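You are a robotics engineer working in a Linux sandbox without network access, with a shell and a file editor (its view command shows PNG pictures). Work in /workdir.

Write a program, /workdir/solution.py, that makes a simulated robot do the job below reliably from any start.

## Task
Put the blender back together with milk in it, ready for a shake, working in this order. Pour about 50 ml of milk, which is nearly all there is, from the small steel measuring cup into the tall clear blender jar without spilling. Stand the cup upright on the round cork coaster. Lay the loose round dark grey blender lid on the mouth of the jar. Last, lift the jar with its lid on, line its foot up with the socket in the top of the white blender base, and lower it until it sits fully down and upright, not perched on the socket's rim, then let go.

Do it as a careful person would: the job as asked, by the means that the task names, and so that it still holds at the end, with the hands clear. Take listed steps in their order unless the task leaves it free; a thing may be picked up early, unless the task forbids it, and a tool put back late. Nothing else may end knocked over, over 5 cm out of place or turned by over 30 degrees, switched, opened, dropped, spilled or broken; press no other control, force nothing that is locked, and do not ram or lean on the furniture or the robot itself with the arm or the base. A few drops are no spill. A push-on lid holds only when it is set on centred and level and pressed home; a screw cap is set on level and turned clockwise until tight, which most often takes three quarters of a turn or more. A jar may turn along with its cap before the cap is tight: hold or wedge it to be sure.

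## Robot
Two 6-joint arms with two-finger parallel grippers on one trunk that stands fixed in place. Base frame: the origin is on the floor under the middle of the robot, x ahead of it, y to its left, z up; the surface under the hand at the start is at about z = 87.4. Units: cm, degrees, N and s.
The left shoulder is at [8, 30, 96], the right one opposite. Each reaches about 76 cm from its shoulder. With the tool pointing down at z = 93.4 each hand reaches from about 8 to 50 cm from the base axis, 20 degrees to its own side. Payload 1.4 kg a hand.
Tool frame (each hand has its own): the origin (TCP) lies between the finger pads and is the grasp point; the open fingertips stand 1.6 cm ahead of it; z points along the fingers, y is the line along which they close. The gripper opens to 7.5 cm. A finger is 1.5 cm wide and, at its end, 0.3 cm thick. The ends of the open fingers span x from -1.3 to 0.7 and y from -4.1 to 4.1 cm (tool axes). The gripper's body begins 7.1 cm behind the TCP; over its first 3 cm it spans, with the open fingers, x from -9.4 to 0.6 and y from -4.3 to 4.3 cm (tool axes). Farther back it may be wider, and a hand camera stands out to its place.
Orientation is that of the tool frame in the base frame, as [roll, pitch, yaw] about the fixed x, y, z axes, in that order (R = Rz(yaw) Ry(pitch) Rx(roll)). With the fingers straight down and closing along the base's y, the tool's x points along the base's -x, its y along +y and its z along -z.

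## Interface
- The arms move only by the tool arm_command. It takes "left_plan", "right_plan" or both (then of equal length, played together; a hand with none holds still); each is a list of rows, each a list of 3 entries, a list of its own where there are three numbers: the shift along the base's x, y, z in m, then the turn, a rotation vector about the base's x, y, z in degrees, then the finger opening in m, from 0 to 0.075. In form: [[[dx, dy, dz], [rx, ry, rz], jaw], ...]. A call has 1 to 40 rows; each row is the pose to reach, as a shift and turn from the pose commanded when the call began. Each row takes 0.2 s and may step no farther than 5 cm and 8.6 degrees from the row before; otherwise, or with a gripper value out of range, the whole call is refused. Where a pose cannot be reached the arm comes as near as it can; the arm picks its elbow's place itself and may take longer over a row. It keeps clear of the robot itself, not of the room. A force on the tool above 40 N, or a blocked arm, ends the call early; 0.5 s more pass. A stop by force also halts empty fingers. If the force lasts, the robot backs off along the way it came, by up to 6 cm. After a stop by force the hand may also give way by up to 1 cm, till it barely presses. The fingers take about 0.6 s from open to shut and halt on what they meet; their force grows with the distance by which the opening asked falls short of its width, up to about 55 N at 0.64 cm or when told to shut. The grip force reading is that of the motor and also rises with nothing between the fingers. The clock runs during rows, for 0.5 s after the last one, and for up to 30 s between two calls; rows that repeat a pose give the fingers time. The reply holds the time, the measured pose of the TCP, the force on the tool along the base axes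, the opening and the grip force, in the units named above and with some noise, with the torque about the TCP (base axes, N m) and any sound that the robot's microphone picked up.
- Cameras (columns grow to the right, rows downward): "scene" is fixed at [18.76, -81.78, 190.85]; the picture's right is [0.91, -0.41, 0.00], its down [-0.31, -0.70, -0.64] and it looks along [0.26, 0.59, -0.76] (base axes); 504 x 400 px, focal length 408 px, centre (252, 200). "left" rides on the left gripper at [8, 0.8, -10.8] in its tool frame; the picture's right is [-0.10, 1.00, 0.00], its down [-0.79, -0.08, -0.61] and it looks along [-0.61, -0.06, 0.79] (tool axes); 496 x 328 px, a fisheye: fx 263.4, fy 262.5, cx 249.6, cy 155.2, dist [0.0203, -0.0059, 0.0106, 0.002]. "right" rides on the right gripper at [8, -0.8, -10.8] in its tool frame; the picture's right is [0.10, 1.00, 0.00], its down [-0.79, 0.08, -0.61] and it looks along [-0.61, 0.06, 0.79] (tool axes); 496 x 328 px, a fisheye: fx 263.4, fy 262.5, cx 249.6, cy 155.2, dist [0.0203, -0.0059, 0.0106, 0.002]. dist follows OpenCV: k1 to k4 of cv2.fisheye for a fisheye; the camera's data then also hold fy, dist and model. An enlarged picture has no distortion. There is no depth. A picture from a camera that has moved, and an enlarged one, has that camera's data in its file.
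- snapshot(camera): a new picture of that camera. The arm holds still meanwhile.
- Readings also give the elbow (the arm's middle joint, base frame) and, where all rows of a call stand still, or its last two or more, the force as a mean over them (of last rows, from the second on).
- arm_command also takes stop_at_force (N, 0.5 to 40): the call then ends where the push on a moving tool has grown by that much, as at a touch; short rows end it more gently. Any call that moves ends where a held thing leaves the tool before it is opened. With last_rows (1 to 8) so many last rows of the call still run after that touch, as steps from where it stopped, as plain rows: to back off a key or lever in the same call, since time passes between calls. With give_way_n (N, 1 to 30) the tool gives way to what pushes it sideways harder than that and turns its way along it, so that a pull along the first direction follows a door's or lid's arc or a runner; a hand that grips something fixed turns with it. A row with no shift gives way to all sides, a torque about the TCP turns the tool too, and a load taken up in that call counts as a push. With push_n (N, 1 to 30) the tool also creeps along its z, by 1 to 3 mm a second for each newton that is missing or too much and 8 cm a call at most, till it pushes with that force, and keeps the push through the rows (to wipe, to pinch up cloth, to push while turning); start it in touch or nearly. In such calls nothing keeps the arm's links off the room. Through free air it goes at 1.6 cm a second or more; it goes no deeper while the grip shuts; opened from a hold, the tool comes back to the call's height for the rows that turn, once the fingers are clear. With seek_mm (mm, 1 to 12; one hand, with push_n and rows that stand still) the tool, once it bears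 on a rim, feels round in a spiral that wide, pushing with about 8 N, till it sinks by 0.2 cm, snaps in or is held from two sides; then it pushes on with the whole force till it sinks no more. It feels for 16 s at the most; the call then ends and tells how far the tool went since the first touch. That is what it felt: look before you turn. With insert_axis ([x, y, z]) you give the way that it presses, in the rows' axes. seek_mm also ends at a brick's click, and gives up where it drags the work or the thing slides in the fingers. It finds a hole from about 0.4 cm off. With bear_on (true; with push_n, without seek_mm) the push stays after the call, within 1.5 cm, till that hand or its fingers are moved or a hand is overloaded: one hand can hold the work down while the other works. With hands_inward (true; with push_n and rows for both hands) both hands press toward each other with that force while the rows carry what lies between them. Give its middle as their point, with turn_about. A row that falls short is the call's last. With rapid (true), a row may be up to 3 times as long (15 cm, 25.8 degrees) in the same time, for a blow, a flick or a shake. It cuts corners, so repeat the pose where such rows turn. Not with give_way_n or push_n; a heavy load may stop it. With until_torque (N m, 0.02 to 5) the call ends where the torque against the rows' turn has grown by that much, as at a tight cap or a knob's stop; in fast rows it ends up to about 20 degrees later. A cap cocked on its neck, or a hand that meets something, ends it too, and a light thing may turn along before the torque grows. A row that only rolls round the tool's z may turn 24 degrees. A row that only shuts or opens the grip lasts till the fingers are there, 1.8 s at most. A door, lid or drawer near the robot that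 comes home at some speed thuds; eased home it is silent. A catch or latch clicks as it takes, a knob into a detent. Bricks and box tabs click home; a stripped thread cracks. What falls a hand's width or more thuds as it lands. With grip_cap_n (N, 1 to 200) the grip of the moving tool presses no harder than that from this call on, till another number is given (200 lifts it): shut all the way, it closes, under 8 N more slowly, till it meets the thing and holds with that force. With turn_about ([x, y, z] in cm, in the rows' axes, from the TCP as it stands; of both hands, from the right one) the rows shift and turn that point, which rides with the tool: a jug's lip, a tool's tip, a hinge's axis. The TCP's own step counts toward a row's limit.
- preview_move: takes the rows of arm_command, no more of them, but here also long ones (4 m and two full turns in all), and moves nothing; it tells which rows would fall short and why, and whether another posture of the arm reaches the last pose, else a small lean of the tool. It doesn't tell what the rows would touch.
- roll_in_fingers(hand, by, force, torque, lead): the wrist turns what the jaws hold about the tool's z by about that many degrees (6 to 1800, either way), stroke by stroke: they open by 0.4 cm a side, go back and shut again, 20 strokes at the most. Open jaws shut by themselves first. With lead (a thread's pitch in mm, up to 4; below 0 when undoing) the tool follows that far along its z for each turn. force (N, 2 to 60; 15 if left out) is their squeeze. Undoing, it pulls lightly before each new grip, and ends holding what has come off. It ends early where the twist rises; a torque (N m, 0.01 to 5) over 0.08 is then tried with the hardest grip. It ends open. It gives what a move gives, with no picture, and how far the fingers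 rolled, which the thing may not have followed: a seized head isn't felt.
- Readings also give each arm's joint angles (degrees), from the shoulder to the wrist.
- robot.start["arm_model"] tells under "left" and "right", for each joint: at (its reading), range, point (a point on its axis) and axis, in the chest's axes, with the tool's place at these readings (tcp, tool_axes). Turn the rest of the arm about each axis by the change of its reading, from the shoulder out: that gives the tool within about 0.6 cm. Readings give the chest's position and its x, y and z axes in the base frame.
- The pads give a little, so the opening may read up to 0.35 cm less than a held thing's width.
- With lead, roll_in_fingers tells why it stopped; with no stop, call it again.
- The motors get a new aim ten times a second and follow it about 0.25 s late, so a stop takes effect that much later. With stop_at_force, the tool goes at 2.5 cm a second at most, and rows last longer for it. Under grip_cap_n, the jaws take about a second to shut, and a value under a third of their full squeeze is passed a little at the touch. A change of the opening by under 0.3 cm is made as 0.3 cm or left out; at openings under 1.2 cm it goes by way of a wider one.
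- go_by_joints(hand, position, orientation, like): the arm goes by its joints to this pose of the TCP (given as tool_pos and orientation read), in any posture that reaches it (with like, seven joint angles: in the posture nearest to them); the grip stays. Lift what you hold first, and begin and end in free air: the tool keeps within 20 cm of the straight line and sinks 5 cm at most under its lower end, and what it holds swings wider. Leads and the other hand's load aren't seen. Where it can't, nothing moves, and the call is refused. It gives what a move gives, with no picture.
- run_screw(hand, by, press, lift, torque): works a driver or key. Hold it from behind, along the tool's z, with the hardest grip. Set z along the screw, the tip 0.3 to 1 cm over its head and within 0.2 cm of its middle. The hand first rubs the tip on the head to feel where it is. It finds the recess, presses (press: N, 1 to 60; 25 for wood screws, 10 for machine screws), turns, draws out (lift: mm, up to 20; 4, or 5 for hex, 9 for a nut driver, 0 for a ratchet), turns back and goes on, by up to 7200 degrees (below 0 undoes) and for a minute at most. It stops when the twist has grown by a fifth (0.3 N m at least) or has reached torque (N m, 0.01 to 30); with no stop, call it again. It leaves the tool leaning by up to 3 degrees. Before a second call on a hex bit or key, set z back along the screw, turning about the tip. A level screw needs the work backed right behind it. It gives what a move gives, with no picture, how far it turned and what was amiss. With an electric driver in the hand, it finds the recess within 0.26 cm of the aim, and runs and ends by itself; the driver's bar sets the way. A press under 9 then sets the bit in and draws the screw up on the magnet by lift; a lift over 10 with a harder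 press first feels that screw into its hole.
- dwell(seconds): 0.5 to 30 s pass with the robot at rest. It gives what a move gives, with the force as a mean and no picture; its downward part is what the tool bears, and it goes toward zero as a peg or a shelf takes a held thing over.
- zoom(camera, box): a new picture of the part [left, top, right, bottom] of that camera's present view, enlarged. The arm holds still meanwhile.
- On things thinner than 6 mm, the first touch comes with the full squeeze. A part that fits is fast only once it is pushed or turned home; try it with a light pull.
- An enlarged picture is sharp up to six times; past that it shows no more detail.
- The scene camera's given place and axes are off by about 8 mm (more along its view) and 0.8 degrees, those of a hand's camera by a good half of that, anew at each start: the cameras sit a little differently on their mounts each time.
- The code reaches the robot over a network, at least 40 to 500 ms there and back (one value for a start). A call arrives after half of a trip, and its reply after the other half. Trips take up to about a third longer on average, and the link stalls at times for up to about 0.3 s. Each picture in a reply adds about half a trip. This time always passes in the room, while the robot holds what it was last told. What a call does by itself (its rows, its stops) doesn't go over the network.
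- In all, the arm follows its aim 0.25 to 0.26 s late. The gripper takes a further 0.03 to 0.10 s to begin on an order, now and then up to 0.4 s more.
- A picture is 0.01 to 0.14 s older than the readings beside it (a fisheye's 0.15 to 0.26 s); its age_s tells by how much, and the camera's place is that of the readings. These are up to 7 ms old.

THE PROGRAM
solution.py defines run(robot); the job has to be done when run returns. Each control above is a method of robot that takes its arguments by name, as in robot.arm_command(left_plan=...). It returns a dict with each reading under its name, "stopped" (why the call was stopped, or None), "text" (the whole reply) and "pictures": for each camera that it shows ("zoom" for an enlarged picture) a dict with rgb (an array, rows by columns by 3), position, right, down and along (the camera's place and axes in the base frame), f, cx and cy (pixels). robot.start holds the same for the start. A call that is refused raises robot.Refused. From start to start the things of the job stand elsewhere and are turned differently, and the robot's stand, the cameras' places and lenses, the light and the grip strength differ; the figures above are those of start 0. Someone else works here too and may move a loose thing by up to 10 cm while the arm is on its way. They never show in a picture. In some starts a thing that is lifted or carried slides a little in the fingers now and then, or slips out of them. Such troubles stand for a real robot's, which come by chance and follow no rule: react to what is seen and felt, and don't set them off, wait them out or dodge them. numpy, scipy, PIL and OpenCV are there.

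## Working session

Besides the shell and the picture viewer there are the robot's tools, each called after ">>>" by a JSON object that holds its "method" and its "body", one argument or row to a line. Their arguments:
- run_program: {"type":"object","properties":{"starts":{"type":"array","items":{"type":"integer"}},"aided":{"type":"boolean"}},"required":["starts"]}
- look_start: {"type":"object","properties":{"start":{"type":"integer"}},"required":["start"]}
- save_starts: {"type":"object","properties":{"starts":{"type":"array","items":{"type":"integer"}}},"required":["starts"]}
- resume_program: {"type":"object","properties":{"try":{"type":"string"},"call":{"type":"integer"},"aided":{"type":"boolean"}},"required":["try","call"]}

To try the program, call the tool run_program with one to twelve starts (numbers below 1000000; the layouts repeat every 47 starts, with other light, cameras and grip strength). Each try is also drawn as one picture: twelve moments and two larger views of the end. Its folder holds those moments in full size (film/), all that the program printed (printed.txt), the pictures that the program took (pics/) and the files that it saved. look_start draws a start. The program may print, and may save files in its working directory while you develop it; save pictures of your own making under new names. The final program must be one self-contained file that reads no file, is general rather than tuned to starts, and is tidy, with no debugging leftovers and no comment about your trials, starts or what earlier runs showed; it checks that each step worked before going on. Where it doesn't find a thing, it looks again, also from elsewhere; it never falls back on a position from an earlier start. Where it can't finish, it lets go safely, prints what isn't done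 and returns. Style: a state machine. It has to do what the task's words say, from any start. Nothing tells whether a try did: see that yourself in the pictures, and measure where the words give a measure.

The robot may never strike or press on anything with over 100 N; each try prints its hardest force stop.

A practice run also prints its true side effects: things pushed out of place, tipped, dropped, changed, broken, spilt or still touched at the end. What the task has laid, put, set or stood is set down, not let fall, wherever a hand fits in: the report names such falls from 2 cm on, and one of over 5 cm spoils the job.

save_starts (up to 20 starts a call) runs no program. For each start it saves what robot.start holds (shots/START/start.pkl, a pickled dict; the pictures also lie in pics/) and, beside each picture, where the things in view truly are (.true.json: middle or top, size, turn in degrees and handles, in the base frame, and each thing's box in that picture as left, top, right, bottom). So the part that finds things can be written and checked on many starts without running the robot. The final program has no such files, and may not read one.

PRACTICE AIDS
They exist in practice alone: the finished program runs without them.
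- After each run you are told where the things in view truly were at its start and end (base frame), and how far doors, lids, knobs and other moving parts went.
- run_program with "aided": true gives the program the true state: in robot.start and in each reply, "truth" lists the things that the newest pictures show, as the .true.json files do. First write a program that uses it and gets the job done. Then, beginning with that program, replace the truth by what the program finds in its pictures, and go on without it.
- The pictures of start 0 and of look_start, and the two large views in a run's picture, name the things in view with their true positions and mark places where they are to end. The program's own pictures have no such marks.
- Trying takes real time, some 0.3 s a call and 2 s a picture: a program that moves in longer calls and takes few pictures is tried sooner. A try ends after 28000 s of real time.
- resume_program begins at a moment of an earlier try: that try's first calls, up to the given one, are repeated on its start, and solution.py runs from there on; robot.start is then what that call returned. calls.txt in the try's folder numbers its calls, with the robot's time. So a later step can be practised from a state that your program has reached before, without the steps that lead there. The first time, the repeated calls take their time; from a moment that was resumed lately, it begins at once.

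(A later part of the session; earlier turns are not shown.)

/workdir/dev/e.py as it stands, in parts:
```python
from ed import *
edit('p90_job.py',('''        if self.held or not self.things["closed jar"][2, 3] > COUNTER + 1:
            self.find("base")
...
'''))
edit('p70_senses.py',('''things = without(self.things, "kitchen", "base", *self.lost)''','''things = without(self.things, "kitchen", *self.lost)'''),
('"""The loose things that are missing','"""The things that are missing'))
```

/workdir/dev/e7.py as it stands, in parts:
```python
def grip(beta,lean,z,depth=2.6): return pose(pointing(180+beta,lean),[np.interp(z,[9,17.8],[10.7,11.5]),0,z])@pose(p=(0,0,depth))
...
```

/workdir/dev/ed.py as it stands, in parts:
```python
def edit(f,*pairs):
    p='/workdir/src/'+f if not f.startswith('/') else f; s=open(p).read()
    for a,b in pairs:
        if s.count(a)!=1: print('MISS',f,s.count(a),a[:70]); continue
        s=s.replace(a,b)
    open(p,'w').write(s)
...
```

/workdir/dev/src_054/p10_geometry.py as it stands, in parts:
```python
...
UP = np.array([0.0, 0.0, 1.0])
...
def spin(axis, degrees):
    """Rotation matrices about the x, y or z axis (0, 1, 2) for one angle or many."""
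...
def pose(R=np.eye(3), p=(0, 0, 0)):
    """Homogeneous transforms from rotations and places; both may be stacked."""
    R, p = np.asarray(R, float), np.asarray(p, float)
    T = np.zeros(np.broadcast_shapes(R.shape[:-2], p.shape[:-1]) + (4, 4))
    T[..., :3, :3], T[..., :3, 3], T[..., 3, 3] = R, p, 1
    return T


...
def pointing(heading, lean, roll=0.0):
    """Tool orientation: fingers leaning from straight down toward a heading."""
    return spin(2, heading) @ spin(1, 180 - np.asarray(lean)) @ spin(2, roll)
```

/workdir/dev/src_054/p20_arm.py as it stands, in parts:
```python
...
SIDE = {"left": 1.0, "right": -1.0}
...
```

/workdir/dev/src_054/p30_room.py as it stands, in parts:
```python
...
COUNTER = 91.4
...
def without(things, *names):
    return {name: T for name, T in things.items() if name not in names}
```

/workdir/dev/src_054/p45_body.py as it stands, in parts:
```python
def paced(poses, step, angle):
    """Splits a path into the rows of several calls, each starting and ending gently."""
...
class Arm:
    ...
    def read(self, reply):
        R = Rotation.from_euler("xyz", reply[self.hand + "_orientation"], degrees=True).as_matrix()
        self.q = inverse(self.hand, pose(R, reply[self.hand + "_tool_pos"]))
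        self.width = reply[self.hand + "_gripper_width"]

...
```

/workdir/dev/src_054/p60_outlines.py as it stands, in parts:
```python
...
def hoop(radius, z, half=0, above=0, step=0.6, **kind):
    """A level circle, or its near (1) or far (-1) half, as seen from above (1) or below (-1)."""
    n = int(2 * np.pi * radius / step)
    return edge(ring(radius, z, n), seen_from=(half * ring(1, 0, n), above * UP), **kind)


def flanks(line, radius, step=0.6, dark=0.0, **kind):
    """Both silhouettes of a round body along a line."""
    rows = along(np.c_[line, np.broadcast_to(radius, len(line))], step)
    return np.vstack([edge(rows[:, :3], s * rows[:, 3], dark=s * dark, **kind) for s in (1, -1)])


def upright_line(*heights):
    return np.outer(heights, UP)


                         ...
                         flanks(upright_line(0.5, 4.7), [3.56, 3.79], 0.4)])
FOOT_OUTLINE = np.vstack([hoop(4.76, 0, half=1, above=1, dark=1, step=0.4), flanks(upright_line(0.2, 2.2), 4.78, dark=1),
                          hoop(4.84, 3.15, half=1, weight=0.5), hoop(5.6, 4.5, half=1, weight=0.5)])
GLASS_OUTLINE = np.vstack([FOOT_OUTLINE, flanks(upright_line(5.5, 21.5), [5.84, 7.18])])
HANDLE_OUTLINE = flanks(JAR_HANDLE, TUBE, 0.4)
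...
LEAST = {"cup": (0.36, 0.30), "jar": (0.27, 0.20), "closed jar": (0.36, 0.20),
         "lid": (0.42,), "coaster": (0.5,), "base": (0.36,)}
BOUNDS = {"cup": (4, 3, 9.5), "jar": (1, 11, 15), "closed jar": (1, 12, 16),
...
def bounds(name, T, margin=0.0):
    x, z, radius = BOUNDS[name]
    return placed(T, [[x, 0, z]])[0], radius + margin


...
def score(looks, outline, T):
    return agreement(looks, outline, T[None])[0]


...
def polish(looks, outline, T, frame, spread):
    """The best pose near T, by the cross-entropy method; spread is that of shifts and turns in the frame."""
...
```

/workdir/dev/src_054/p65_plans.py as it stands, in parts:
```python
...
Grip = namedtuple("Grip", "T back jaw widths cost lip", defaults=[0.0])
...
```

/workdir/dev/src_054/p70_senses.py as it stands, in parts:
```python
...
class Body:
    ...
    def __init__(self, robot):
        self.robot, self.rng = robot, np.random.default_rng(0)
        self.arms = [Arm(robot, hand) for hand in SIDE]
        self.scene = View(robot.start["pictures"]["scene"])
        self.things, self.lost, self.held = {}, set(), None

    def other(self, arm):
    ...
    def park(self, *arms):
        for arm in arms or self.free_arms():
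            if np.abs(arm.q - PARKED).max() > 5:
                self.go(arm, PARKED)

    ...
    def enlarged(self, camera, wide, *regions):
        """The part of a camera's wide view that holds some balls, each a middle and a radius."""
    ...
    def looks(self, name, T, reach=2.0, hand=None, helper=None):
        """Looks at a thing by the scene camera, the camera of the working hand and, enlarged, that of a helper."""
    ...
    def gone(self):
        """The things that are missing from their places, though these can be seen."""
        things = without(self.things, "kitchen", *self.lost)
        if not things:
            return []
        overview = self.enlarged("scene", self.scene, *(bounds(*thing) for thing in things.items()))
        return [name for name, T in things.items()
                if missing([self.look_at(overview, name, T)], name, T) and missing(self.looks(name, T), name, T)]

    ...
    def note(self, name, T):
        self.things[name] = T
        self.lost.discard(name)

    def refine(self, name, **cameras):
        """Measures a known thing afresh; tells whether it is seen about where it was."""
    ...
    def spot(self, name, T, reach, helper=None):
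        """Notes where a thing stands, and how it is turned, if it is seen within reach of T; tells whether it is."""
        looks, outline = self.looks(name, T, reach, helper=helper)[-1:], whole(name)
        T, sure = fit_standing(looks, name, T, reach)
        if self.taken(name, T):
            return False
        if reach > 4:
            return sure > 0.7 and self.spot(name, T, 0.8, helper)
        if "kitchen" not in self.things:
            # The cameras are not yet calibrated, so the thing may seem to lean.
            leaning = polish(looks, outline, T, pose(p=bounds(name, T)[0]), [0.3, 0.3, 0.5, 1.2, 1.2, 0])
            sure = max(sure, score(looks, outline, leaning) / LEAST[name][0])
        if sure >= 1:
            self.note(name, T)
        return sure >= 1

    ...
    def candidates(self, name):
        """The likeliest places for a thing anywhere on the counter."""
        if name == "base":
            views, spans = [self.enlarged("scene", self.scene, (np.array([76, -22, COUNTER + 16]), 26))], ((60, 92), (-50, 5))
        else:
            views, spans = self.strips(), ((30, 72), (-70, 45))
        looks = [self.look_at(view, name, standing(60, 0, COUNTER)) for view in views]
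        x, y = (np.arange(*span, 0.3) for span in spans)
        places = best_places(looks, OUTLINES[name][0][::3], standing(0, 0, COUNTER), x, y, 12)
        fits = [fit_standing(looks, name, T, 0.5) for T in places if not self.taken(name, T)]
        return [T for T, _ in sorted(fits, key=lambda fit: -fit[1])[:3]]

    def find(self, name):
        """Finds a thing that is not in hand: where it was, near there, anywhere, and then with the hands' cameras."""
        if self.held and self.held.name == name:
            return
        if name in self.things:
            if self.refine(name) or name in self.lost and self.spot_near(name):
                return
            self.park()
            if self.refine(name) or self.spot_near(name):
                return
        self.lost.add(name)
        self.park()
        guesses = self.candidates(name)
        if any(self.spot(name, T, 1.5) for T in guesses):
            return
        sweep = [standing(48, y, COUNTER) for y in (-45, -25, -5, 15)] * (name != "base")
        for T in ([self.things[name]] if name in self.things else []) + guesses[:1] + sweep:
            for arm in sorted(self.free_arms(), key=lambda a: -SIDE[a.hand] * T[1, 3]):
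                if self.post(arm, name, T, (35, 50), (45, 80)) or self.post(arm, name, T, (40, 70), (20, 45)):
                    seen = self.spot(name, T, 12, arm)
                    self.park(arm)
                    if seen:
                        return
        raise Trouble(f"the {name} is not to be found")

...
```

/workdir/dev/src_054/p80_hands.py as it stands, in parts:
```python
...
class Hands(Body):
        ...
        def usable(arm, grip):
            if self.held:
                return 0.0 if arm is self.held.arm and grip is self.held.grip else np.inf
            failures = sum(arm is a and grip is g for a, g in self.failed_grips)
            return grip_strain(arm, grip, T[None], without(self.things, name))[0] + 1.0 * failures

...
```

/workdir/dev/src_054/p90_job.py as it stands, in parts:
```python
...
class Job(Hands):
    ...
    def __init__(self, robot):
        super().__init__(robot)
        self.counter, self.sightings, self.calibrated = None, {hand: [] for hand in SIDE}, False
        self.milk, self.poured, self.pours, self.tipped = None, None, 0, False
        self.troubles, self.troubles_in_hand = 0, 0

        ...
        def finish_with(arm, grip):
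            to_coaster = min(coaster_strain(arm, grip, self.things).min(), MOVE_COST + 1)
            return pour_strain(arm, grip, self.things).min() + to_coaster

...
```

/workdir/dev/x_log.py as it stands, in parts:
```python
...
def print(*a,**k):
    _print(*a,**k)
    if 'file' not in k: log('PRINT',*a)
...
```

```bash
cd /workdir/dev; cat > e1.py <<'E'
from ed import *
edit('p70_senses.py',
("""        self.things, self.lost, self.held = {}, set(), None
""","""        self.things, self.held, self.calibrated = {}, None, False
        # Things that have left their places, and those that only a hand's camera has seen.
        self.lost, self.unwatched = set(), set()
"""),
("""        things = without(self.things, "kitchen", *self.lost)
        if not things""","""        things = without(self.things, "kitchen", *self.lost, *self.unwatched)
        if not things"""),
("""        self.lost.discard(name)
""","""        self.lost.discard(name)
        self.unwatched.discard(name)
"""),
("""        if "kitchen" not in self.things:
            # The cameras are not yet calibrated, so the thing may seem to lean.
            leaning = polish(looks, outline, T, pose(p=bounds(name, T)[0]), [0.3, 0.3, 0.5, 1.2, 1.2, 0])
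            sure = max(sure, score(looks, outline, leaning) / LEAST[name][0])
""","""        if helper or not self.calibrated:
            # The camera's pose is uncertain, so the thing may seem to lean, or to be nearer or farther.
            frame = pose(looks[0].view.T[:3, :3], bounds(name, T)[0])
            seeming = polish(looks, outline, T, frame, [0.2, 0.2, 2.0, 1.0, 1.0, 0.7])
            sure = max(sure, score(looks, outline, seeming) / LEAST[name][0])
"""),
("""                    seen = self.spot(name, T, 12, arm)
                    self.park(arm)
                    if seen:
                        return
""","""                    if self.spot(name, T, 12, arm):
                        self.unwatched.add(name)
                        return self.park(arm)
                    self.park(arm)
"""),
("""        if name == "base":
            views, spans = [self.enlarged("scene", self.scene, (np.array([76, -22, COUNTER + 16]), 26))], ((60, 92), (-50, 5))
""","""        if name == "base":
            views = [self.enlarged("scene", self.scene, (np.array([76, -22, COUNTER + 16]), 26))]
            spans = (60, 92), (-50, 5)
"""))
edit('p90_job.py',("self.counter, self.sightings, self.calibrated = None, {hand: [] for hand in SIDE}, False","self.counter, self.sightings = None, {hand: [] for hand in SIDE}"))
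edit('p60_outlines.py',('"lid": (0.42,)','"lid": (0.39,)'))
E
python e1.py; cd ..; cat src/p10* src/p20* src/p30* src/p40* src/p45*
```

```text
from collections import namedtuple
from itertools import product

import cv2
import numpy as np
from scipy.ndimage import maximum_filter
from scipy.optimize import least_squares
from scipy.spatial.distance import cdist
from scipy.spatial.transform import Rotation, Slerp

# ---------------------------------------------------------------- geometry

UP = np.array([0.0, 0.0, 1.0])


class Trouble(Exception):
    """A step did not work; the state machine decides what follows."""


def spin(axis, degrees):
    """Rotation matrices about the x, y or z axis (0, 1, 2) for one angle or many."""
    a = np.radians(np.asarray(degrees, float))
    i, j = (axis + 1) % 3, (axis + 2) % 3
    R = np.zeros(a.shape + (3, 3))
    R[..., axis, axis] = 1
    R[..., i, i] = R[..., j, j] = np.cos(a)
    R[..., j, i] = np.sin(a)
    R[..., i, j] = -np.sin(a)
    return R


def pose(R=np.eye(3), p=(0, 0, 0)):
    """Homogeneous transforms from rotations and places; both may be stacked."""
    R, p = np.asarray(R, float), np.asarray(p, float)
    T = np.zeros(np.broadcast_shapes(R.shape[:-2], p.shape[:-1]) + (4, 4))
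    T[..., :3, :3], T[..., :3, 3], T[..., 3, 3] = R, p, 1
    return T


inv = np.linalg.inv


def unit(v):
    return v / (np.linalg.norm(v, axis=-1, keepdims=True) + 1e-12)


def turn(vector):
    return Rotation.from_rotvec(vector, degrees=True).as_matrix()


def turn_between(A, B):
    """Rotation vector (degrees, fixed axes) that leads from pose A to pose B."""
    R = B[..., :3, :3] @ np.swapaxes(A[..., :3, :3], -1, -2)
    return Rotation.from_matrix(R).as_rotvec(degrees=True)


def angle_between(A, B):
    return np.linalg.norm(turn_between(A, B), axis=-1)


def nudge(T, x):
    """T shifted by x[:3] and turned about its own origin by x[3:6], in fixed axes."""
    return pose(turn(x[3:6]) @ T[:3, :3], T[:3, 3] + x[:3])


def shifted(T, d):
    return pose(T[..., :3, :3], T[..., :3, 3] + d)


def placed(T, points):
    """Points (n, 3) of the frame T (or of many frames) in the outer frame."""
    return np.asarray(points, float) @ np.swapaxes(T[..., :3, :3], -1, -2) + T[..., None, :3, 3]


def standing(x, y, z, heading=0.0):
    return pose(spin(2, heading), np.stack(np.broadcast_arrays(x, y, z), -1))


def heading_of(T):
    return np.degrees(np.arctan2(T[..., 1, 0], T[..., 0, 0]))


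def bearing(d):
    return np.degrees(np.arctan2(d[..., 1], d[..., 0]))


def tilt_of(T):
    return np.degrees(np.arccos(np.clip(T[..., 2, 2], -1, 1)))


def upright(T):
    """T turned about its origin by the least angle that makes its z vertical."""
    return pose(turn(unit(np.cross(T[:3, 2], UP)) * tilt_of(T)) @ T[:3, :3], T[:3, 3])


def wrapped(degrees):
    return (degrees + 180) % 360 - 180


def apart(A, B):
    """Level distance between the origins of two poses."""
    return np.linalg.norm(A[..., :2, 3] - B[..., :2, 3], axis=-1)


def between(A, B, step=1.0, angle=3.0):
    """Poses from A to B, both included, on a straight line with an even turn."""
    d, w = B[:3, 3] - A[:3, 3], turn_between(A, B)
    n = int(max(np.linalg.norm(d) / step, np.linalg.norm(w) / angle)) + 2
    t = np.linspace(0, 1, n)[:, None]
    return pose(turn(t * w) @ A[:3, :3], A[:3, 3] + t * d)


def through(poses, step=1.0, angle=3.0):
    legs = [between(A, B, step, angle)[1:] for A, B in zip(poses, poses[1:])]
    return np.concatenate([np.asarray(poses[0])[None]] + legs)


def pointing(heading, lean, roll=0.0):
    """Tool orientation: fingers leaning from straight down toward a heading."""
    return spin(2, heading) @ spin(1, 180 - np.asarray(lean)) @ spin(2, roll)


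# ---------------------------------------------------------------- the arms

SIDE = {"left": 1.0, "right": -1.0}
OTHER = {"left": "right", "right": "left"}
UPPER_ARM, FOREARM, FOREARM_BEND, WRIST = 26.40, 25.22, 13.77, 7.41
TOOL = np.array([4.41, 0.0, 16.62])
JOINT_LOW = np.array([-148.0, -88, 2, -88, 2, -118])
JOINT_HIGH = np.array([173.0, 118, 175, 88, 178, 118])
PARKED = np.array([-60.0, -35, 125, 68, 90, 0])
WIDE, FULL_GRIP, LIGHT_GRIP = 7.5, 200, 15


def arm_root(hand):
    return np.array([6.0, 30.0 * SIDE[hand], 96.0])


def link_frames(hand, q):
    """Frames of upper arm, forearm, wrist and tool for joint angles (..., 6)."""
    s, q = SIDE[hand], np.asarray(q, float)
    swing = spin(2, -s * q[..., 0])
    upper = pose(swing @ spin(1, q[..., 1]), arm_root(hand) + 2 * swing[..., 0])
    fore = upper @ pose(spin(1, q[..., 2]), UPPER_ARM * UP)
    wrist = fore @ pose(spin(1, q[..., 3]), spin(1, -FOREARM_BEND) @ (FOREARM * UP))
    flange = pose(spin(0, s * (90 - q[..., 4])) @ spin(2, -s * q[..., 5]), WRIST * UP)
    return upper, fore, wrist, wrist @ flange @ pose(p=TOOL)


def forward(hand, q):
    return link_frames(hand, q)[3]


def inverse(hand, T):
    """Joint angles (elbow up) for tool poses; where the arm is too short, it stretches toward them."""
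    s, R = SIDE[hand], T[..., :3, :3]
    w = T[..., :3, 3] - R @ TOOL - arm_root(hand)
    swing = bearing(w)
    M = spin(2, -swing) @ R
    pitch = (np.arctan2(M[..., 0, 2], M[..., 2, 2]) + 0.5) % (2 * np.pi) - 0.5
    N = spin(1, -np.degrees(pitch)) @ M
    yaw = np.degrees(np.arctan2(-N[..., 1, 2], N[..., 2, 2]))
    roll = np.degrees(np.arctan2(-N[..., 0, 1], N[..., 0, 0]))
    out = np.hypot(w[..., 0], w[..., 1]) - 2 - WRIST * np.sin(pitch)
    high = w[..., 2] - WRIST * np.cos(pitch)
    c = (out ** 2 + high ** 2 - UPPER_ARM ** 2 - FOREARM ** 2) / (2 * UPPER_ARM * FOREARM)
    bend = np.arccos(np.clip(c, -1, 0.985))
    inner = np.arctan2(FOREARM * np.sin(bend), UPPER_ARM + FOREARM * np.cos(bend))
    shoulder = np.degrees(np.arctan2(out, high) - inner)
    elbow = np.degrees(bend) + FOREARM_BEND
    return np.stack([-s * swing, shoulder, elbow, np.degrees(pitch) - shoulder - elbow,
                     90 - s * yaw, -s * roll], -1)


def joint_room(q):
    """Degrees to the nearest joint stop, stretched elbow or wrist lock, with some kept back to bear a load."""
    low = JOINT_LOW + [0, 0, 32, 8, 5, 0]
    high = JOINT_HIGH - [0, 0, 0, 0, 5, 0]
    return np.minimum(q - low, high - q).min(-1)


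# Balls (x, y, z, radius) that cover each link in its own frame.
UPPER_BALLS = np.array([[0, 0, z, 4.0] for z in (9, 14, 19)] + [[0, 0, 26.4, 5.5]])
FORE_BALLS = np.array([[-6, 0, z, 4.2] for z in (2, 7, 12, 16, 20)])
WRIST_BALLS = np.array([[0, 0, 0, 4.4], [-5.2, 0, 7, 4.2], [-7.6, 0, 7, 4.5], [-5, 0, 3, 3.4]])
PALM_BALLS = np.array(
    [[-4.4, 0, z, 3.4] for z in (-18, -15.5, -13, -10.5)]
    + [[x, y, -7.6, 1.6] for x in (-8.4, -4.4, -0.4) for y in (-3.2, 0, 3.2)]
    + [[-8.6, 0, -9.3, 2.0]] + [[x, 0, -12.3, 1.1] for x in (0.5, 2.5, 4.5, 6.5)])
FINGER_BALLS = np.array(
    [[0.3, 0.15, 1.2, 0.4], [-0.8, 0.15, 1.1, 0.4], [0.3, 0.2, 0.1, 0.45], [-1.2, 0.2, 0.0, 0.45],
     [0.2, 0.3, -1.0, 0.55], [-1.7, 0.3, -1.1, 0.55], [0.0, 0.4, -2.2, 0.7], [-2.4, 0.4, -2.3, 0.7],
     [-0.2, 0.7, -3.6, 0.9], [-3.6, 0.6, -3.6, 0.9], [-0.3, 1.1, -5.1, 1.1], [0.0, 1.7, -6.3, 0.9],
     [-3.0, 1.0, -5.5, 1.3], [-5.5, 0.8, -5.0, 1.1], [-7.8, 0.8, -6.0, 1.1]])
FINGER_BALLS = np.vstack([FINGER_BALLS, FINGER_BALLS * [1, -1, 1, 1]])


def moved_balls(T, balls):
    centres = placed(T, balls[:, :3])
    return np.concatenate([centres, np.broadcast_to(balls[:, 3:], centres.shape[:-1] + (1,))], -1)


def hand_balls(hand, jaw):
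    fingers = FINGER_BALLS + np.sign(FINGER_BALLS[:, 1:2]) * [0, jaw / 2, 0, 0]
    return np.vstack([fingers, PALM_BALLS, [8.7, 0.8 * SIDE[hand], -11.9, 1.8]])


def arm_balls(hand, q, jaw):
    """All balls of an arm; those of the fingers come first."""
    upper, fore, wrist, tool = link_frames(hand, q)
    return np.concatenate([moved_balls(tool, hand_balls(hand, jaw)), moved_balls(wrist, WRIST_BALLS),
                           moved_balls(fore, FORE_BALLS), moved_balls(upper, UPPER_BALLS)], -2)


# ---------------------------------------------------------------- the things and the room

# A thing's frame lies in the middle of its underside, with x toward its handle.
# The base's frame lies on the counter under its socket.
COUNTER = 91.4
CUP_RIM, CUP_HEIGHT, CUP_HANDLE_END, CUP_HANDLE_WIDTH = 3.9, 5.2, 12.6, 2.0
JAR_RIM, JAR_HEIGHT, FOOT, FOOT_HEIGHT = 7.2, 22.0, 4.8, 3.0
JAR_HANDLE = np.array([[7.0, 0, 20.1], [9.8, 0, 19.9], [11.1, 0, 19.2], [11.5, 0, 17.8],
                       [10.7, 0, 9.0], [9.8, 0, 7.9], [6.0, 0, 7.0]])
TUBE = 0.82
LID_RIM, LID_PLUG, LID_TOP, KNOB, KNOB_TOP = 7.5, 1.0, 1.8, 2.0, 4.2
COASTER_RIM, COASTER_TOP = 4.8, 0.5
SOCKET_INNER, SOCKET_OUTER, SOCKET_FLOOR, SOCKET_RIM = 5.14, 5.77, 13.5, 16.5
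SOCKET_DEPTH = SOCKET_RIM - SOCKET_FLOOR
LID_ON_JAR = pose(p=(0, 0, JAR_HEIGHT - 0.6))

# Cones are (lower radius, upper radius, lower z, upper z); a wall is an open cone;
# a tube is a line of points with a radius.
SHAPES = {
    "cup": {"cones": [(3.75, CUP_RIM, 0, CUP_HEIGHT)],
            "tube": (np.array([[4.5, 0, 5.0], [11.7, 0, 5.0]]), 1.0)},
    "jar": {"cones": [(FOOT, FOOT, 0, FOOT_HEIGHT), (5.9, 6.8, 4, 16)],
            "walls": [(6.7, 7.1, 16, JAR_HEIGHT)], "tube": (JAR_HANDLE, TUBE)},
    "lid": {"cones": [(LID_RIM, LID_RIM, 0, LID_TOP)],
            "tube": (np.array([[0, 0, 2.0], [0, 0, 2.4]]), KNOB)},
    "coaster": {"cones": [(COASTER_RIM, COASTER_RIM, 0, COASTER_TOP)]},
    "base": {"cones": [(11.8, 11.8, 0, 8.7), (9, 7.3, 8.7, SOCKET_FLOOR)],
             "walls": [(5.6, 5.6, SOCKET_FLOOR, SOCKET_RIM)]},
}
SHAPES["closed jar"] = {"cones": SHAPES["jar"]["cones"] + [(6.8, 7.3, 16, 22), (LID_RIM, LID_RIM, 22, 23.2),
                                                           (KNOB, KNOB, 23.2, 25.7)], "tube": SHAPES["jar"]["tube"]}

# Furniture and appliances to keep clear of: boxes as (x, x, y, y, z, z) and upright drums as
# (x, y, radius, height). The frame of the "kitchen" lies where the base is first seen.
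COUNTER_EDGE, STRIP_RIGHT, STRIP_LEFT = -40.0, -39.0, 60.0
WORKTOPS = np.array([[COUNTER_EDGE - 0.5, 99, -200, 200, -99, 0], [-200, 99, -200, STRIP_RIGHT, -99, 0.5]])
FURNITURE = np.array([[-12, 99, -200, 200, 51, 200], [-13, 99, -200, -32, 0, 22],
                      [-200, 99, -200, -47, 0, 17], [-46, 99, -200, -48, 0, 40],
                      [-36, 99, STRIP_LEFT, 200, 0, 9]])
APPLIANCES = np.array([[2, -20.3, 9.5, 25], [-7, -23.5, 5, 22], [-6.8, -14.6, 2.4, 5],
                       [1.3, 31.2, 14.1, 13], [1.3, 31.2, 11.5, 19], [1.3, 17.5, 4.5, 13.5], [1.3, 45, 4.5, 13.5]])
TRUNK = np.array([[-20, 13, -39, 39, 0, 90], [-9, 2, -5, 5, 0, 250],
                  [0, 12, 24, 36, 0, 100], [0, 12, -36, -24, 0, 100]])


def rounded(*excess):
    """Distance to a solid from how far a point lies beyond it along each of its axes."""
    outside = np.sqrt(sum(np.maximum(e, 0) ** 2 for e in excess))
    return outside + np.minimum(np.maximum.reduce(excess), 0)


def box_distance(X, boxes):
    return np.minimum.reduce([rounded(*[np.maximum(b[2 * i] - X[..., i], X[..., i] - b[2 * i + 1])
                                        for i in range(3)]) for b in boxes])


def shape_distance(name, X):
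    shape, r, z = SHAPES[name], np.hypot(X[..., 0], X[..., 1]), X[..., 2]
    found = []
    for kind in ("cones", "walls"):
        for r0, r1, z0, z1 in shape.get(kind, ()):
            out = r - np.interp(z, [z0, z1], [r0, r1])
            found.append(rounded(out if kind == "cones" else np.abs(out) - 0.15, np.maximum(z0 - z, z - z1)))
    if "tube" in shape:
        points, radius = shape["tube"]
        for a, d in zip(points, np.diff(points, axis=0)):
            t = np.clip((X - a) @ d / (d @ d), 0, 1)
            found.append(np.linalg.norm(X - a - t[..., None] * d, axis=-1) - radius)
    return np.minimum.reduce(found)


def ring(radius, z, n=48):
    a = np.arange(n) * 2 * np.pi / n
    return np.c_[radius * np.cos(a), radius * np.sin(a), np.full(n, z)]


def along(points, step):
    """Evenly spaced points on a line through the given ones."""
    s = np.r_[0, np.cumsum(np.linalg.norm(np.diff(points, axis=0), axis=1))]
    t = np.linspace(0, s[-1], int(s[-1] / step) + 2)
    return np.stack([np.interp(t, s, c) for c in np.transpose(points)], -1)


def skin_of(name):
    """Small balls on the surface of a thing."""
    shape, parts = SHAPES[name], []
    for r0, r1, z0, z1 in shape["cones"] + shape.get("walls", []):
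        for r, z in along([[r0, z0], [r1, z1]], 5.0):
            parts.append(np.c_[ring(r, z, 14), np.zeros(14)])
    parts.append(np.c_[ring(shape["cones"][0][0] / 2, 0, 6), np.zeros(6)])
    if "tube" in shape:
        line = along(shape["tube"][0], 2.5)
        parts.append(np.c_[line, np.full(len(line), shape["tube"][1])])
    return np.vstack(parts)


SKIN = {name: skin_of(name) for name in SHAPES}


def ball_gap(A, B):
    """Least gap between two sets of balls; either may be stacked."""
    a, b = A[..., :3], B[..., :3]
    square = (a * a).sum(-1)[..., None] + (b * b).sum(-1)[..., None, :] - 2 * a @ np.swapaxes(b, -1, -2)
    return (np.sqrt(np.maximum(square, 0)) - A[..., 3:] - B[..., None, :, 3]).min((-1, -2))


def room_gap(balls, things, worktop=True):
    """Least gap of balls (..., n, 4) from the things and the kitchen."""
    X, found = balls[..., :3], []
    for name, T in without(things, "kitchen").items():
        found.append(shape_distance(name, (X - T[:3, 3]) @ T[:3, :3]))
    if "kitchen" in things:
        L = X - things["kitchen"][:3, 3]
        found.append(box_distance(L, np.vstack([FURNITURE, WORKTOPS]) if worktop else FURNITURE))
        found += [rounded(np.hypot(L[..., 0] - x, L[..., 1] - y) - r, L[..., 2] - h) for x, y, r, h in APPLIANCES]
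    else:
        found.append(box_distance(X, [[30, 200, -200, 200, 0, COUNTER + 24]]))
    return (np.minimum.reduce(found) - balls[..., 3]).min(-1)


def without(things, *names):
    return {name: T for name, T in things.items() if name not in names}


# ---------------------------------------------------------------- routes

# The gaps to keep on the way, each with the number of turns for which it is tried.
TRAVEL_GAPS = ((3.0, 8), (1.8, 24), (0.9, 24))


def find_route(start, goal, scale, spread, gap_of, rng):
    """States that lead from start to goal around obstacles, or None. A tree grows from each end till the two meet.

    The gap that is asked for grows from what the two ends have to the one that is wanted.
    """
    ends = np.array([start, goal])
    at_ends = gap_of(ends) - 0.2

    def length(d):
        return np.linalg.norm(d / scale, axis=-1)

    def free(states):
        flat = states.reshape(-1, len(goal))
        asked = np.minimum(wanted, (at_ends + 0.08 * length(flat[:, None] - ends)).min(1))
        return (gap_of(flat) > asked).reshape(states.shape[:-1])

    def free_share(a, b):
        """For each straight way from a to b, the share of it that is free."""
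        steps, share = np.ceil(length(b - a) / 1.2) + 1, np.zeros(len(b))
        going = np.arange(len(b))
        while len(going):
            t = np.minimum(share[going] + np.arange(1, 9)[:, None] / steps[going], 1)
            fine = np.cumprod(free(a[going] + t[..., None] * (b - a)[going]), axis=0)
            share[going] = np.maximum(share[going], (t * fine).max(0))
            going = going[(fine[-1] > 0) & (share[going] < 1)]
        return share

    def grow(tree, targets):
        """Lengthens the nearest ways of a tree toward the targets; gives the new ways and which of them arrive."""
        tips = np.array([way[-1] for way in tree])
        nearest = cdist(targets / scale, tips / scale).argmin(1)
        share = free_share(tips[nearest], targets)
        ways = [tree[i] + [tips[i] + s * (target - tips[i])] for i, s, target in zip(nearest, share, targets)]
        tree += [way for way, s in zip(ways, share) if s > 0]
        return ways, share == 1

    def line(corners, step=1.0):
        legs = [np.linspace(a, b, int(length(b - a) / step) + 2)[1:] for a, b in zip(corners, corners[1:])]
        return np.vstack([corners[0]] + legs)

    def shortened(corners):
        """The way back, with the corners cut."""
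        points, kept = line(corners[::-1], 4.0), [corners[-1]]
        while len(points) > 1:
            seen = free_share(np.broadcast_to(points[0], points.shape), points) == 1
            points = points[max(np.flatnonzero(seen).max(initial=0), 1):]
            kept.append(points[0])
        return kept

    def total(corners):
        return length(np.diff(corners, axis=0)).sum()

    trees, found, size = ([[start]], [[goal]]), [], (50, len(goal))
    for wanted, turns in TRAVEL_GAPS:
        if free_share(ends[:1], ends[1:])[0] == 1:
            return line(ends)
        for turn in range(turns):
            share = np.clip(rng.uniform(-0.3, 1.3, (size[0], 1)) + rng.normal(0, 0.4, size), 0, 1)
            aside = spread * rng.normal(size=size) * rng.uniform(0, 1 + turn % 6 / 3, (size[0], 1))
            out, _ = grow(trees[turn % 2], start + share * (goal - start) + aside)
            back, met = grow(trees[1 - turn % 2], np.array([way[-1] for way in out]))
            if met.any():
                corners = min((out[i] + back[i][-2::-1] for i in np.flatnonzero(met)), key=total)
                found.append(shortened(shortened(corners[::-1] if turn % 2 else corners)))
            if len(found) == 4:
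                break
        if found:
            return line(min(found, key=total))
    return None


def paced(poses, step, angle):
    """Splits a path into the rows of several calls, each starting and ending gently."""
    lengths = np.maximum(np.linalg.norm(np.diff(poses[:, :3, 3], axis=0), axis=1) / step,
                         angle_between(poses[:-1], poses[1:]) / angle)
    s = np.r_[0, np.cumsum(lengths + 1e-6)]
    turning, calls = Slerp(s, Rotation.from_matrix(poses[:, :3, :3])), int(s[-1] / 24) + 1
    t = np.linspace(0, 1, int(1.5 * s[-1] / calls) + 2)[1:]
    for k in range(calls):
        at = np.minimum((k + t * t * (3 - 2 * t)) / calls, 1) * s[-1]
        yield pose(turning(at).as_matrix(), np.stack([np.interp(at, s, c) for c in poses[:, :3, 3].T], -1))


class Stopped(Trouble):
    """The robot ended a move early."""


class Arm:
    """An arm with its readings. Poses are true ones, joint angles are those that it reads.

    Its errors are the offsets of six joints, the shift of its stand and the slip of its camera mount.
    """

    ERROR_SPREAD = np.array([0.8, 0.6, 0.8, 2.5, 2.5, 3.0, 1.2, 0.3, 0.3, 0.4, 0.4, 0.5, 0.35, 0.35, 0.35])
    FRICTION_LAG = np.array([0.14, 0.25, 0.32, 0.28, 0.23, 0.28])
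    LAG_PER_SAG = np.array([0, 0.17, 0.11, 0.04, 0.04, 0.04])
    STIFFNESS = np.array([80.0, 80, 80, 10, 10, 10])
    MOST_TRAIL = 4.5

    def __init__(self, robot, hand):
        self.robot, self.hand = robot, hand
        self.errors, self.lag, self.jaw = np.zeros(15), np.zeros(6), WIDE
        self.load, self.aim_known = np.zeros(4), False
        self.read(robot.start)
        self.aim = self.meant = self.q
        self.mount = inv(forward(hand, self.q)) @ View(robot.start["pictures"][hand]).T

    def read(self, reply):
        R = Rotation.from_euler("xyz", reply[self.hand + "_orientation"], degrees=True).as_matrix()
        self.q = inverse(self.hand, pose(R, reply[self.hand + "_tool_pos"]))
        self.width = reply[self.hand + "_gripper_width"]

    def tool(self, q=None, errors=None):
        q, e = self.q if q is None else q, self.errors if errors is None else errors
        return shifted(forward(self.hand, q + e[:6]), e[6:9])

    def camera(self, q=None, errors=None):
        return self.tool(q, errors) @ nudge(self.mount, (self.errors if errors is None else errors)[9:])

    def joints(self, T):
        return inverse(self.hand, shifted(T, -self.errors[6:9])) - self.errors[:6]

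    def room(self, q):
        return np.minimum(joint_room(q), joint_room(q + self.errors[:6]) + 2)

    def balls(self, q=None, jaw=None):
        q, jaw = self.q if q is None else q, self.width if jaw is None else jaw
        return arm_balls(self.hand, q + self.errors[:6], jaw) + np.r_[self.errors[6:9], 0]

    def gap(self, q, jaw, things, others=None):
        """Least gap of the arm from the room, the trunk, itself and the balls in others."""
        balls = self.balls(q, jaw)
        outer = balls[..., :-len(FORE_BALLS) - len(UPPER_BALLS), :]
        gaps = [room_gap(balls, things), (box_distance(outer[..., :3], TRUNK) - outer[..., 3]).min(-1),
                ball_gap(outer[..., :-len(WRIST_BALLS), :], balls[..., -len(UPPER_BALLS):, :])]
        if others is not None:
            gaps.append(ball_gap(balls, others) - 2.0)
        return np.minimum.reduce(gaps)

    def route(self, goal, things, others, rng):
        """Tool poses that take the empty hand to another posture, or None."""
        def gap_of(q):
            return np.where(joint_room(q) > room, self.gap(q, self.jaw, things, others), -99)

        room = min(joint_room(np.array([self.q, goal])).min() - 0.5, 2.0)
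        states = find_route(self.q, goal, np.array([1.5, 1.5, 2, 3, 4, 6]), np.array([20, 25, 25, 25, 25, 35]),
                            gap_of, rng)
        return None if states is None else self.tool(states)

    def sag(self, q):
        """Degrees by which each joint gives under the load (its centre times its weight, and its weight)."""
        moment = forward(self.hand, q + np.eye(7, 6, -1))[:, 2] @ self.load / 100
        return np.degrees(np.degrees(moment[1:] - moment[0]) / self.STIFFNESS)

    def _take(self, reply, aim):
        self.read(reply)
        self.aim = aim
        if reply["stopped"]:
            self.aim, self.meant, self.aim_known = self.q + self.sag(self.q), self.q, False
            raise Stopped(reply["stopped"])

    def by_joints(self, aim):
        T, self.aim_known = forward(self.hand, aim), True
        angles = Rotation.from_matrix(T[:3, :3]).as_euler("xyz", degrees=True)
        try:
            reply = self.robot.go_by_joints(hand=self.hand, position=T[:3, 3].tolist(), orientation=angles.tolist(),
                                            like=np.insert(aim, 2, 0).tolist())
        except self.robot.Refused:
            return self.by_rows([aim])
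        self._take(reply, aim)

    def by_rows(self, aims, **options):
        begin = forward(self.hand, self.aim)
        rows = through([begin] + list(forward(self.hand, aims)), 4.9, 8.5)[1:]
        plan = [[((T[:3, 3] - begin[:3, 3]) / 100).tolist(), turn_between(begin, T).tolist(), self.jaw / 100]
                for T in rows]
        self._take(self.robot.arm_command(**{self.hand + "_plan": plan}, **options), aims[-1])

    def _play(self, aims, expected):
        """Rows count a tool that is far behind its aim as blocked, so heavy loads go by the joints."""
        if not self.aim_known:
            self.by_joints(np.clip(self.aim, JOINT_LOW + 1, JOINT_HIGH - 1))
        aims = np.clip(aims, JOINT_LOW + 1, JOINT_HIGH - 1)
        places = forward(self.hand, np.vstack([self.aim, aims]))[:, :3, 3]
        trails = places[[0, -1]] - forward(self.hand, np.array([self.q, expected]))[:, :3, 3]
        if np.linalg.norm(trails, axis=1).max() < self.MOST_TRAIL:
            return self.by_rows(aims)
        way = np.cumsum(np.linalg.norm(np.diff(places, axis=0), axis=1))
        for share in np.linspace(0, 1, int(way[-1] / 5) + 2)[1:-1]:
            self.by_joints(aims[np.abs(way - share * way[-1]).argmin()])
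        self.by_joints(aims[-1])

    def follow(self, poses, step=3.5, angle=7.0, touching=False):
        """Moves along the poses; each joint's aim leads by what friction and the load take away.

        In touch with something, it goes on from where it was meant to be, so that pressure does not build up.
        """
        for part in paced(through([self.tool(self.meant if touching else self.q)] + list(poses)), step, angle):
            wanted, begin = self.joints(part), self.meant if touching else self.q
            rest, aims = self.aim - begin - self.lag - self.sag(begin), []
            for before, q in zip(np.vstack([begin, wanted]), wanted):
                sag = self.sag(q)
                most = self.FRICTION_LAG + self.LAG_PER_SAG * np.abs(sag)
                self.lag = np.clip(self.lag + 4 * (q - before), -most, most)
                aims.append(q + self.lag + sag + rest)
            self.meant = wanted[-1]
            self._play(aims, self.meant)

    def bear(self, weight, centre=(0, 0, 0)):
        """Takes up or gives up a load without moving."""
        bare = self.aim - self.sag(self.q)
        self.load = weight * np.r_[centre, 1.0]
        self._play(np.linspace(self.aim, bare + self.sag(self.q), 7)[1:], self.q)

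    def relax(self):
        """Aims at where the arm is, so that it does not spring when the fingers open."""
        self.load, self.lag, self.meant = np.zeros(4), np.zeros(6), self.q
        self.aim = self.aim if self.aim_known else self.q
        self._play(np.linspace(self.aim, self.q, 4)[1:], self.q)

    def miss(self, T):
        """How far the tool is from T, with a degree counted as 0.15 cm."""
        now = self.tool()
        return max(np.linalg.norm(now[:3, 3] - T[:3, 3]), 0.15 * angle_between(now, T))

    def settle(self, T, within=0.15):
        for _ in range(5):
            if self.miss(T) < within:
                return
            self.follow([T], 1.0, 2.5)
        if self.miss(T) > 1.5:
            raise Trouble(f"the {self.hand} hand does not get where it should")

    def set_jaw(self, jaw, force=FULL_GRIP):
        self.jaw = jaw
        self.by_rows([self.aim] * 3, grip_cap_n=force)
```

```bash
cd /workdir; cat src/p65*; awk 'length>120{print FILENAME": "FNR}' src/*.py
```

```text
# ---------------------------------------------------------------- grips and plans

# T is the tool in the thing's frame, and back the way from there to where the open hand waits.
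# The opening lies between the two widths while the thing is held. A cup pours toward lip.
Grip = namedtuple("Grip", "T back jaw widths cost lip", defaults=[0.0])


def jar_grips():
    """The fingers cross the handle, so that the jar's weight bears on their faces."""
    for across, depth, cost in ((60, 2.1, 7), (68, 2.1, 3.4), (76, 2.1, 1.2), (86, 2.1, 0), (99, 1.8, 0.9), (106, 0.5, 5)):
        for side, (lean, z) in product((1, -1), ((83, 10.8), (90, 11.2), (90, 12.6), (97, 12.4), (97, 13.8), (104, 14.8))):
            T = pose(spin(1, 5.2) @ pointing(180 + side * across, lean), [9.88 + 0.091 * z, 0, z]) @ pose(p=depth * UP)
            yield Grip(T, -(depth + 4.2) * T[:3, 2], 3.6, (1.1, 1.9), abs(lean - 93) / 20 + cost)


def cup_grips():
    """By the edges of the handle, or else by the rim, away from where it pours."""
    for lean, lip in product((-30, -15, 0, 15, 30, 42, 52, 58), (90, -90)):
        yield Grip(pose(pointing(180, lean), [7.8, 0, 4.9]), 4 * UP, 4.6, (1.3, 2.2), 0.5 * (not 0 <= lean < 55), lip)
    for place, side, lean in product((-110, -85, -60, -40, 40, 60, 85, 110), (1, -1), (25, 45)):
        T = standing(0, 0, 0, place) @ pose(pointing(90 * side, lean), [3.75, 0, CUP_HEIGHT - 0.6])
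        yield Grip(T, 4.5 * UP, 3.6, (0.1, 1.2), 2.0, place + 180)


def lid_grips():
    for heading, lean in product(range(-75, 76, 25), (40, 52)):
        yield Grip(pose(pointing(heading, lean), 3.3 * UP), 3.5 * UP, 6.8, (3.4, 4.3), 0.0)


GRIPS = {"jar": list(jar_grips()), "cup": list(cup_grips()), "lid": list(lid_grips())}
GRIPS["closed jar"] = GRIPS["jar"]
HEADINGS = np.arange(0, 360, 15.0)
LIFT, OVER_RIM, MOST_TILT, DIP, MOVE_COST = 2.5, SOCKET_DEPTH + 1.8, 97.0, 7.0, 4.0


def regripped(grip, T):
    """The grip with the tool at another pose on the thing."""
    return grip._replace(T=T, back=T[:3, :3] @ grip.T[:3, :3].T @ grip.back)


def shortfall(value, enough, least, limit):
    """Nothing where the value is enough, some down to the least, much below that, and infinite below the limit."""
    share = np.maximum(enough - value, 0) / (enough - least)
    return np.where(value > limit, np.where(share < 1, 2, 12) * share ** 2, np.inf)


def strain(arm, chain, jaw, things):
    """How awkward it is for the tool to pass through a chain of poses (links, ..., 4, 4)."""
    q = arm.joints(np.asarray(chain))
    cost = shortfall(arm.room(q).min(0), 14, 2, -4)
    fine = np.flatnonzero(np.isfinite(cost))
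    for some in np.array_split(fine, len(fine) // 500 + 1):
        gaps = arm.gap(q.reshape(len(q), -1, 6)[:, some], jaw, things)
        cost.flat[some] += shortfall(gaps.min(0), 2.2, 0.5, -0.3)
    return cost


def grip_strain(arm, grip, poses, things):
    """The strain of taking or leaving a thing at these poses."""
    T = poses @ grip.T
    chain = [T, poses @ shifted(grip.T, grip.back)]
    reaches = arm.room(arm.joints(shifted(T, LIFT * UP))) > 2
    return np.where(reaches, strain(arm, chain, grip.jaw, things) + grip.cost / 2, np.inf)


def turned(T):
    """A pose in all headings."""
    return T @ standing(0, 0, 0, HEADINGS)


def free_places(name, things):
    """Poses on the counter at which a thing may be put down."""
    x, y = np.meshgrid(COUNTER_EDGE + np.arange(7.5, 21, 4), np.arange(-12, 46, 5.0))
    poses = turned(shifted(things["kitchen"], np.c_[x.ravel(), y.ravel(), 0 * x.ravel()])[:, None]).reshape(-1, 4, 4)
    return poses[room_gap(moved_balls(poses, SKIN[name]), without(things, name), worktop=False) > 2.0]


def rocking(toward, angle):
    """The pose of a jar that has tipped over the edge of its foot toward a side, in its own former frame."""
    toward = unit(toward * [1, 1, 0])
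    R = turn(angle * np.cross(UP, toward))
    return pose(R, FOOT * (toward - R @ toward))


def leaning_places(name, arm, grip, things, angle):
    """Free places with the thing leaning away from the hand, and the strain of setting it down and righting it there."""
    stands, lean = free_places(name, things), rocking(grip.T[:3, 2], angle)
    righted = regripped(grip, pose((lean @ grip.T)[:3, :3], grip.T[:3, 3]))
    costs = np.maximum(grip_strain(arm, grip, stands @ lean, things), grip_strain(arm, righted, stands, things))
    clear = room_gap(moved_balls(stands @ lean, SKIN[name]), things, worktop=False) > 1.5
    return stands @ lean, np.where(clear, costs + angle / 5, np.inf)


def pouring(jar, grip, heading, tilt):
    """The pose of the cup as it pours toward a heading, with all of it above the jar's mouth."""
    R = spin(2, heading) @ spin(1, tilt) @ spin(2, -grip.lip)
    high = JAR_HEIGHT + np.maximum(1.8, 1.4 + CUP_HEIGHT * np.cos(np.radians(tilt)))
    lip = jar[:3, 3] + spin(2, heading) @ [-1.5, 0, 0] + np.multiply.outer(high, UP)
    return pose(R, lip - R @ spin(2, grip.lip) @ [CUP_RIM, 0, CUP_HEIGHT])


def pour_strain(arm, grip, things):
    """For each heading, the strain of pouring that way."""
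    cups = np.array([pouring(things["jar"], grip, HEADINGS, tilt) for tilt in (0, 35, 70, MOST_TILT)])
    clear = room_gap(moved_balls(cups, SKIN["cup"]), without(things, "cup")).min(0) > 0.6
    return np.where(clear, strain(arm, cups @ grip.T, grip.widths[1], without(things, "cup")), np.inf)


def coaster_places(things):
    return turned(shifted(things["coaster"], COASTER_TOP * UP))


def coaster_strain(arm, grip, things):
    """For each heading, the strain of standing the cup on the coaster."""
    places, others = coaster_places(things), without(things, "cup", "coaster")
    clear = room_gap(moved_balls(places, SKIN["cup"]), others) > 0.4
    return np.where(clear, grip_strain(arm, grip, places, others), np.inf)


def lid_places(jars):
    return turned((jars @ LID_ON_JAR)[..., None, :, :])


def lid_strain(arm, grip, things, jars):
    """For each pose of the jar and each heading, the strain of laying the lid on it."""
    places = lid_places(jars)
    chain = [places @ grip.T, places @ shifted(grip.T, grip.back), dipping(arm, places, 0, 0, 1.5) @ grip.T]
    return strain(arm, chain, grip.jaw, without(things, "lid", "jar"))


def lid_strain_at(arms, things, jars):
    """For each pose of the jar, the least strain of laying the lid on it."""
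    spots, index = np.unique(jars[:, :3, 3].round(2), axis=0, return_inverse=True)
    costs = [lid_strain(arm, grip, things, pose(p=spots)).min(-1) for arm in arms for grip in GRIPS["lid"][:2]]
    return np.min(costs, 0)[index.ravel()]


def seat_places(things):
    return turned(shifted(things["base"], SOCKET_FLOOR * UP))


def dipping(arm, seats, ahead, aside, height, dip=DIP):
    """The pose of a round thing with its edge dipped on the side of the arm, shifted from its seat."""
    away = spin(2, bearing(seats[..., :3, 3] - arm_root(arm.hand)))
    R = away @ spin(1, -dip) @ inv(away) @ seats[..., :3, :3]
    return pose(R, seats[..., :3, 3] + away @ [ahead, aside, height])


def before_seat(arm, seats):
    """Where the jar waits, upright, before it goes into the socket; right above that it would be out of reach."""
    return dipping(arm, seats, -3, 0, SOCKET_DEPTH + LIFT, 0)


def seat_strain(arm, grip, things, eye):
    """For each heading, the strain of seating the jar; the arm should not hide the socket from the eye."""
    seats = seat_places(things)
    way = [before_seat(arm, seats), dipping(arm, seats, 1.1, 0, OVER_RIM), dipping(arm, seats, 0, 0, 1.5), seats]
    chain = [T @ grip.T for T in way] + [seats @ shifted(grip.T, grip.back)]
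    cost = strain(arm, chain, grip.jaw, without(things, "jar", "closed jar", "lid"))
    rim = placed(things["base"], ring(SOCKET_OUTER, SOCKET_RIM, 16))
    for i in np.flatnonzero(np.isfinite(cost)):
        cost[i] += 1.5 * hidden(eye, rim, arm.balls(arm.joints(chain[1][i]), 1.5)).mean()
    return cost


def easiest(costs):
    """The index of the cheapest heading, with cheap neighbours preferred."""
    if not np.isfinite(costs.min()):
        raise Trouble("the goal is out of reach with this grip")
    return (costs + (np.roll(costs, 1).clip(0, 3) + np.roll(costs, -1).clip(0, 3)) / 4).argmin()


Move = namedtuple("Move", "cost arm grip place")


def plan_move(name, T, pairs, things, finish_with, finish_from, usable):
    """The first grip of the cheapest way to a goal, and the place for the thing if it must be put down.

    Each pair is an arm and a grip. finish_with(arm, grip) is the cost of finishing with that grip, finish_from(poses) that of the pose
    from which the thing is taken for the last time, and usable(arm, grip) the cost of beginning with a grip.
    """
    now, finish = (np.array([cost(arm, grip) for arm, grip in pairs]) for cost in (usable, finish_with))
    direct = now + finish + finish_from(T[None])[0]
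    best = Move(direct.min(), *pairs[direct.argmin()], None)
    places = free_places(name, things)
    if best.cost < MOVE_COST + 1 or not len(places):
        return best
    table = np.array([grip_strain(arm, grip, places, without(things, name)) for arm, grip in pairs])
    left = (table + finish[:, None]).min(0) + finish_from(places)
    for _ in range(3):
        left = np.minimum(left, MOVE_COST + (table + (table + left).min(1, keepdims=True)).min(0))
    total = now[:, None] + MOVE_COST + table + left + apart(places, T) / 40
    i, k = np.unravel_index(total.argmin(), total.shape)
    return best if best.cost <= total[i, k] else Move(total[i, k], *pairs[i], places[k])


src/p60_outlines.py: 37
src/p65_plans.py: 10
src/p65_plans.py: 11
src/p65_plans.py: 86
src/p65_plans.py: 179
```

```bash
cd /workdir/dev; cat > e2.py <<'E'
from ed import *
edit('p20_arm.py',('OTHER = {"left": "right", "right": "left"}\n',''))
edit('p60_outlines.py',("""FOOT_OUTLINE = np.vstack([hoop(4.76, 0, half=1, above=1, dark=1, step=0.4), flanks(upright_line(0.2, 2.2), 4.78, dark=1),
""","""FOOT_OUTLINE = np.vstack([hoop(4.76, 0, half=1, above=1, dark=1, step=0.4),
                          flanks(upright_line(0.2, 2.2), 4.78, dark=1),
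"""))
edit('p65_plans.py',
("""    for across, depth, cost in ((60, 2.1, 7), (68, 2.1, 3.4), (76, 2.1, 1.2), (86, 2.1, 0), (99, 1.8, 0.9), (106, 0.5, 5)):
        for side, (lean, z) in product((1, -1), ((83, 10.8), (90, 11.2), (90, 12.6), (97, 12.4), (97, 13.8), (104, 14.8))):
            T = pose(spin(1, 5.2) @ pointing(180 + side * across, lean), [9.88 + 0.091 * z, 0, z]) @ pose(p=depth * UP)
            yield Grip(T, -(depth + 4.2) * T[:3, 2], 3.6, (1.1, 1.9), abs(lean - 93) / 20 + cost)
""","""    crossings = (60, 2.1, 7), (68, 2.1, 3.4), (76, 2.1, 1.2), (86, 2.1, 0), (99, 1.8, 0.9), (106, 0.5, 5)
    heights = (83, 10.8), (90, 11.2), (90, 12.6), (97, 12.4), (97, 13.8), (104, 14.8)
    for (across, depth, cost), side, (lean, z) in product(crossings, (1, -1), heights):
        T = pose(spin(1, 5.2) @ pointing(180 + side * across, lean), [9.88 + 0.091 * z, 0, z]) @ pose(p=depth * UP)
        yield Grip(T, -(depth + 4.2) * T[:3, 2], 3.6, (1.1, 1.9), abs(lean - 93) / 20 + cost)
"""),
("and the strain of setting it down and righting it there.","and the strain of setting it down and righting it."),
("""    Each pair is an arm and a grip. finish_with(arm, grip) is the cost of finishing with that grip, finish_from(poses) that of the pose
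    from which the thing is taken for the last time, and usable(arm, grip) the cost of beginning with a grip.
""","""    Each pair is an arm and a grip. usable(arm, grip) is the cost of beginning with a grip, finish_with(arm, grip) that
    of finishing with it, and finish_from(poses) that of the pose from which the thing is taken for the last time.
"""))
edit('p45_body.py',("def paced(poses","# ---------------------------------------------------------------- moving an arm\n\n\ndef paced(poses"))
E
python e2.py; cd ..; cat src/p*.py > /tmp/all.py; python - <<'E'
import ast,re,collections
s=open('/tmp/all.py').read(); t=ast.parse(s)
loads=collections.Counter(n.id for n in ast.walk(t) if isinstance(n,ast.Name) and isinstance(n.ctx,ast.Load))
attrs=collections.Counter(n.attr for n in ast.walk(t) if isinstance(n,ast.Attribute) and isinstance(n.ctx,ast.Load))
for n in t.body:
    names=[n.name] if isinstance(n,(ast.FunctionDef,ast.ClassDef)) else [x.id for x in ast.walk(n) if isinstance(x,ast.Name) and isinstance(x.ctx,ast.Store)] if isinstance(n,ast.Assign) else [a.asname or a.name for a in n.names] if isinstance(n,(ast.Import,ast.ImportFrom)) else []
    for x in names:
        if not loads[x]: print('unused',x)
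    if isinstance(n,ast.ClassDef):
        for m in n.body:
            if isinstance(m,ast.FunctionDef) and not attrs[m.name]: print('unused method',m.name)
for f in ast.walk(t):
    if isinstance(f,ast.FunctionDef):
        l={n.id for n in ast.walk(f) if isinstance(n,ast.Name) and isinstance(n.ctx,ast.Load)}
        for x in [a.arg for a in f.args.args]+[n.id for n in ast.walk(f) if isinstance(n,ast.Name) and isinstance(n.ctx,ast.Store)]:
            if x not in l and x not in('_','self'): print('local',f.name,x)
for a in {n.attr for n in ast.walk(t) if isinstance(n,ast.Attribute) and isinstance(n.ctx,ast.Store)}:
    if not attrs[a]: print('attr',a)
print([i+1 for i,l in enumerate(s.split('\n')) if len(l)>120], [m.start() for m in re.finditer('\n\n\n\n',s)])
E
```

```text
unused CUP_HANDLE_END
unused CUP_HANDLE_WIDTH
unused JAR_RIM
unused LID_PLUG
unused KNOB_TOP
unused run
local see_from body
[] []
```

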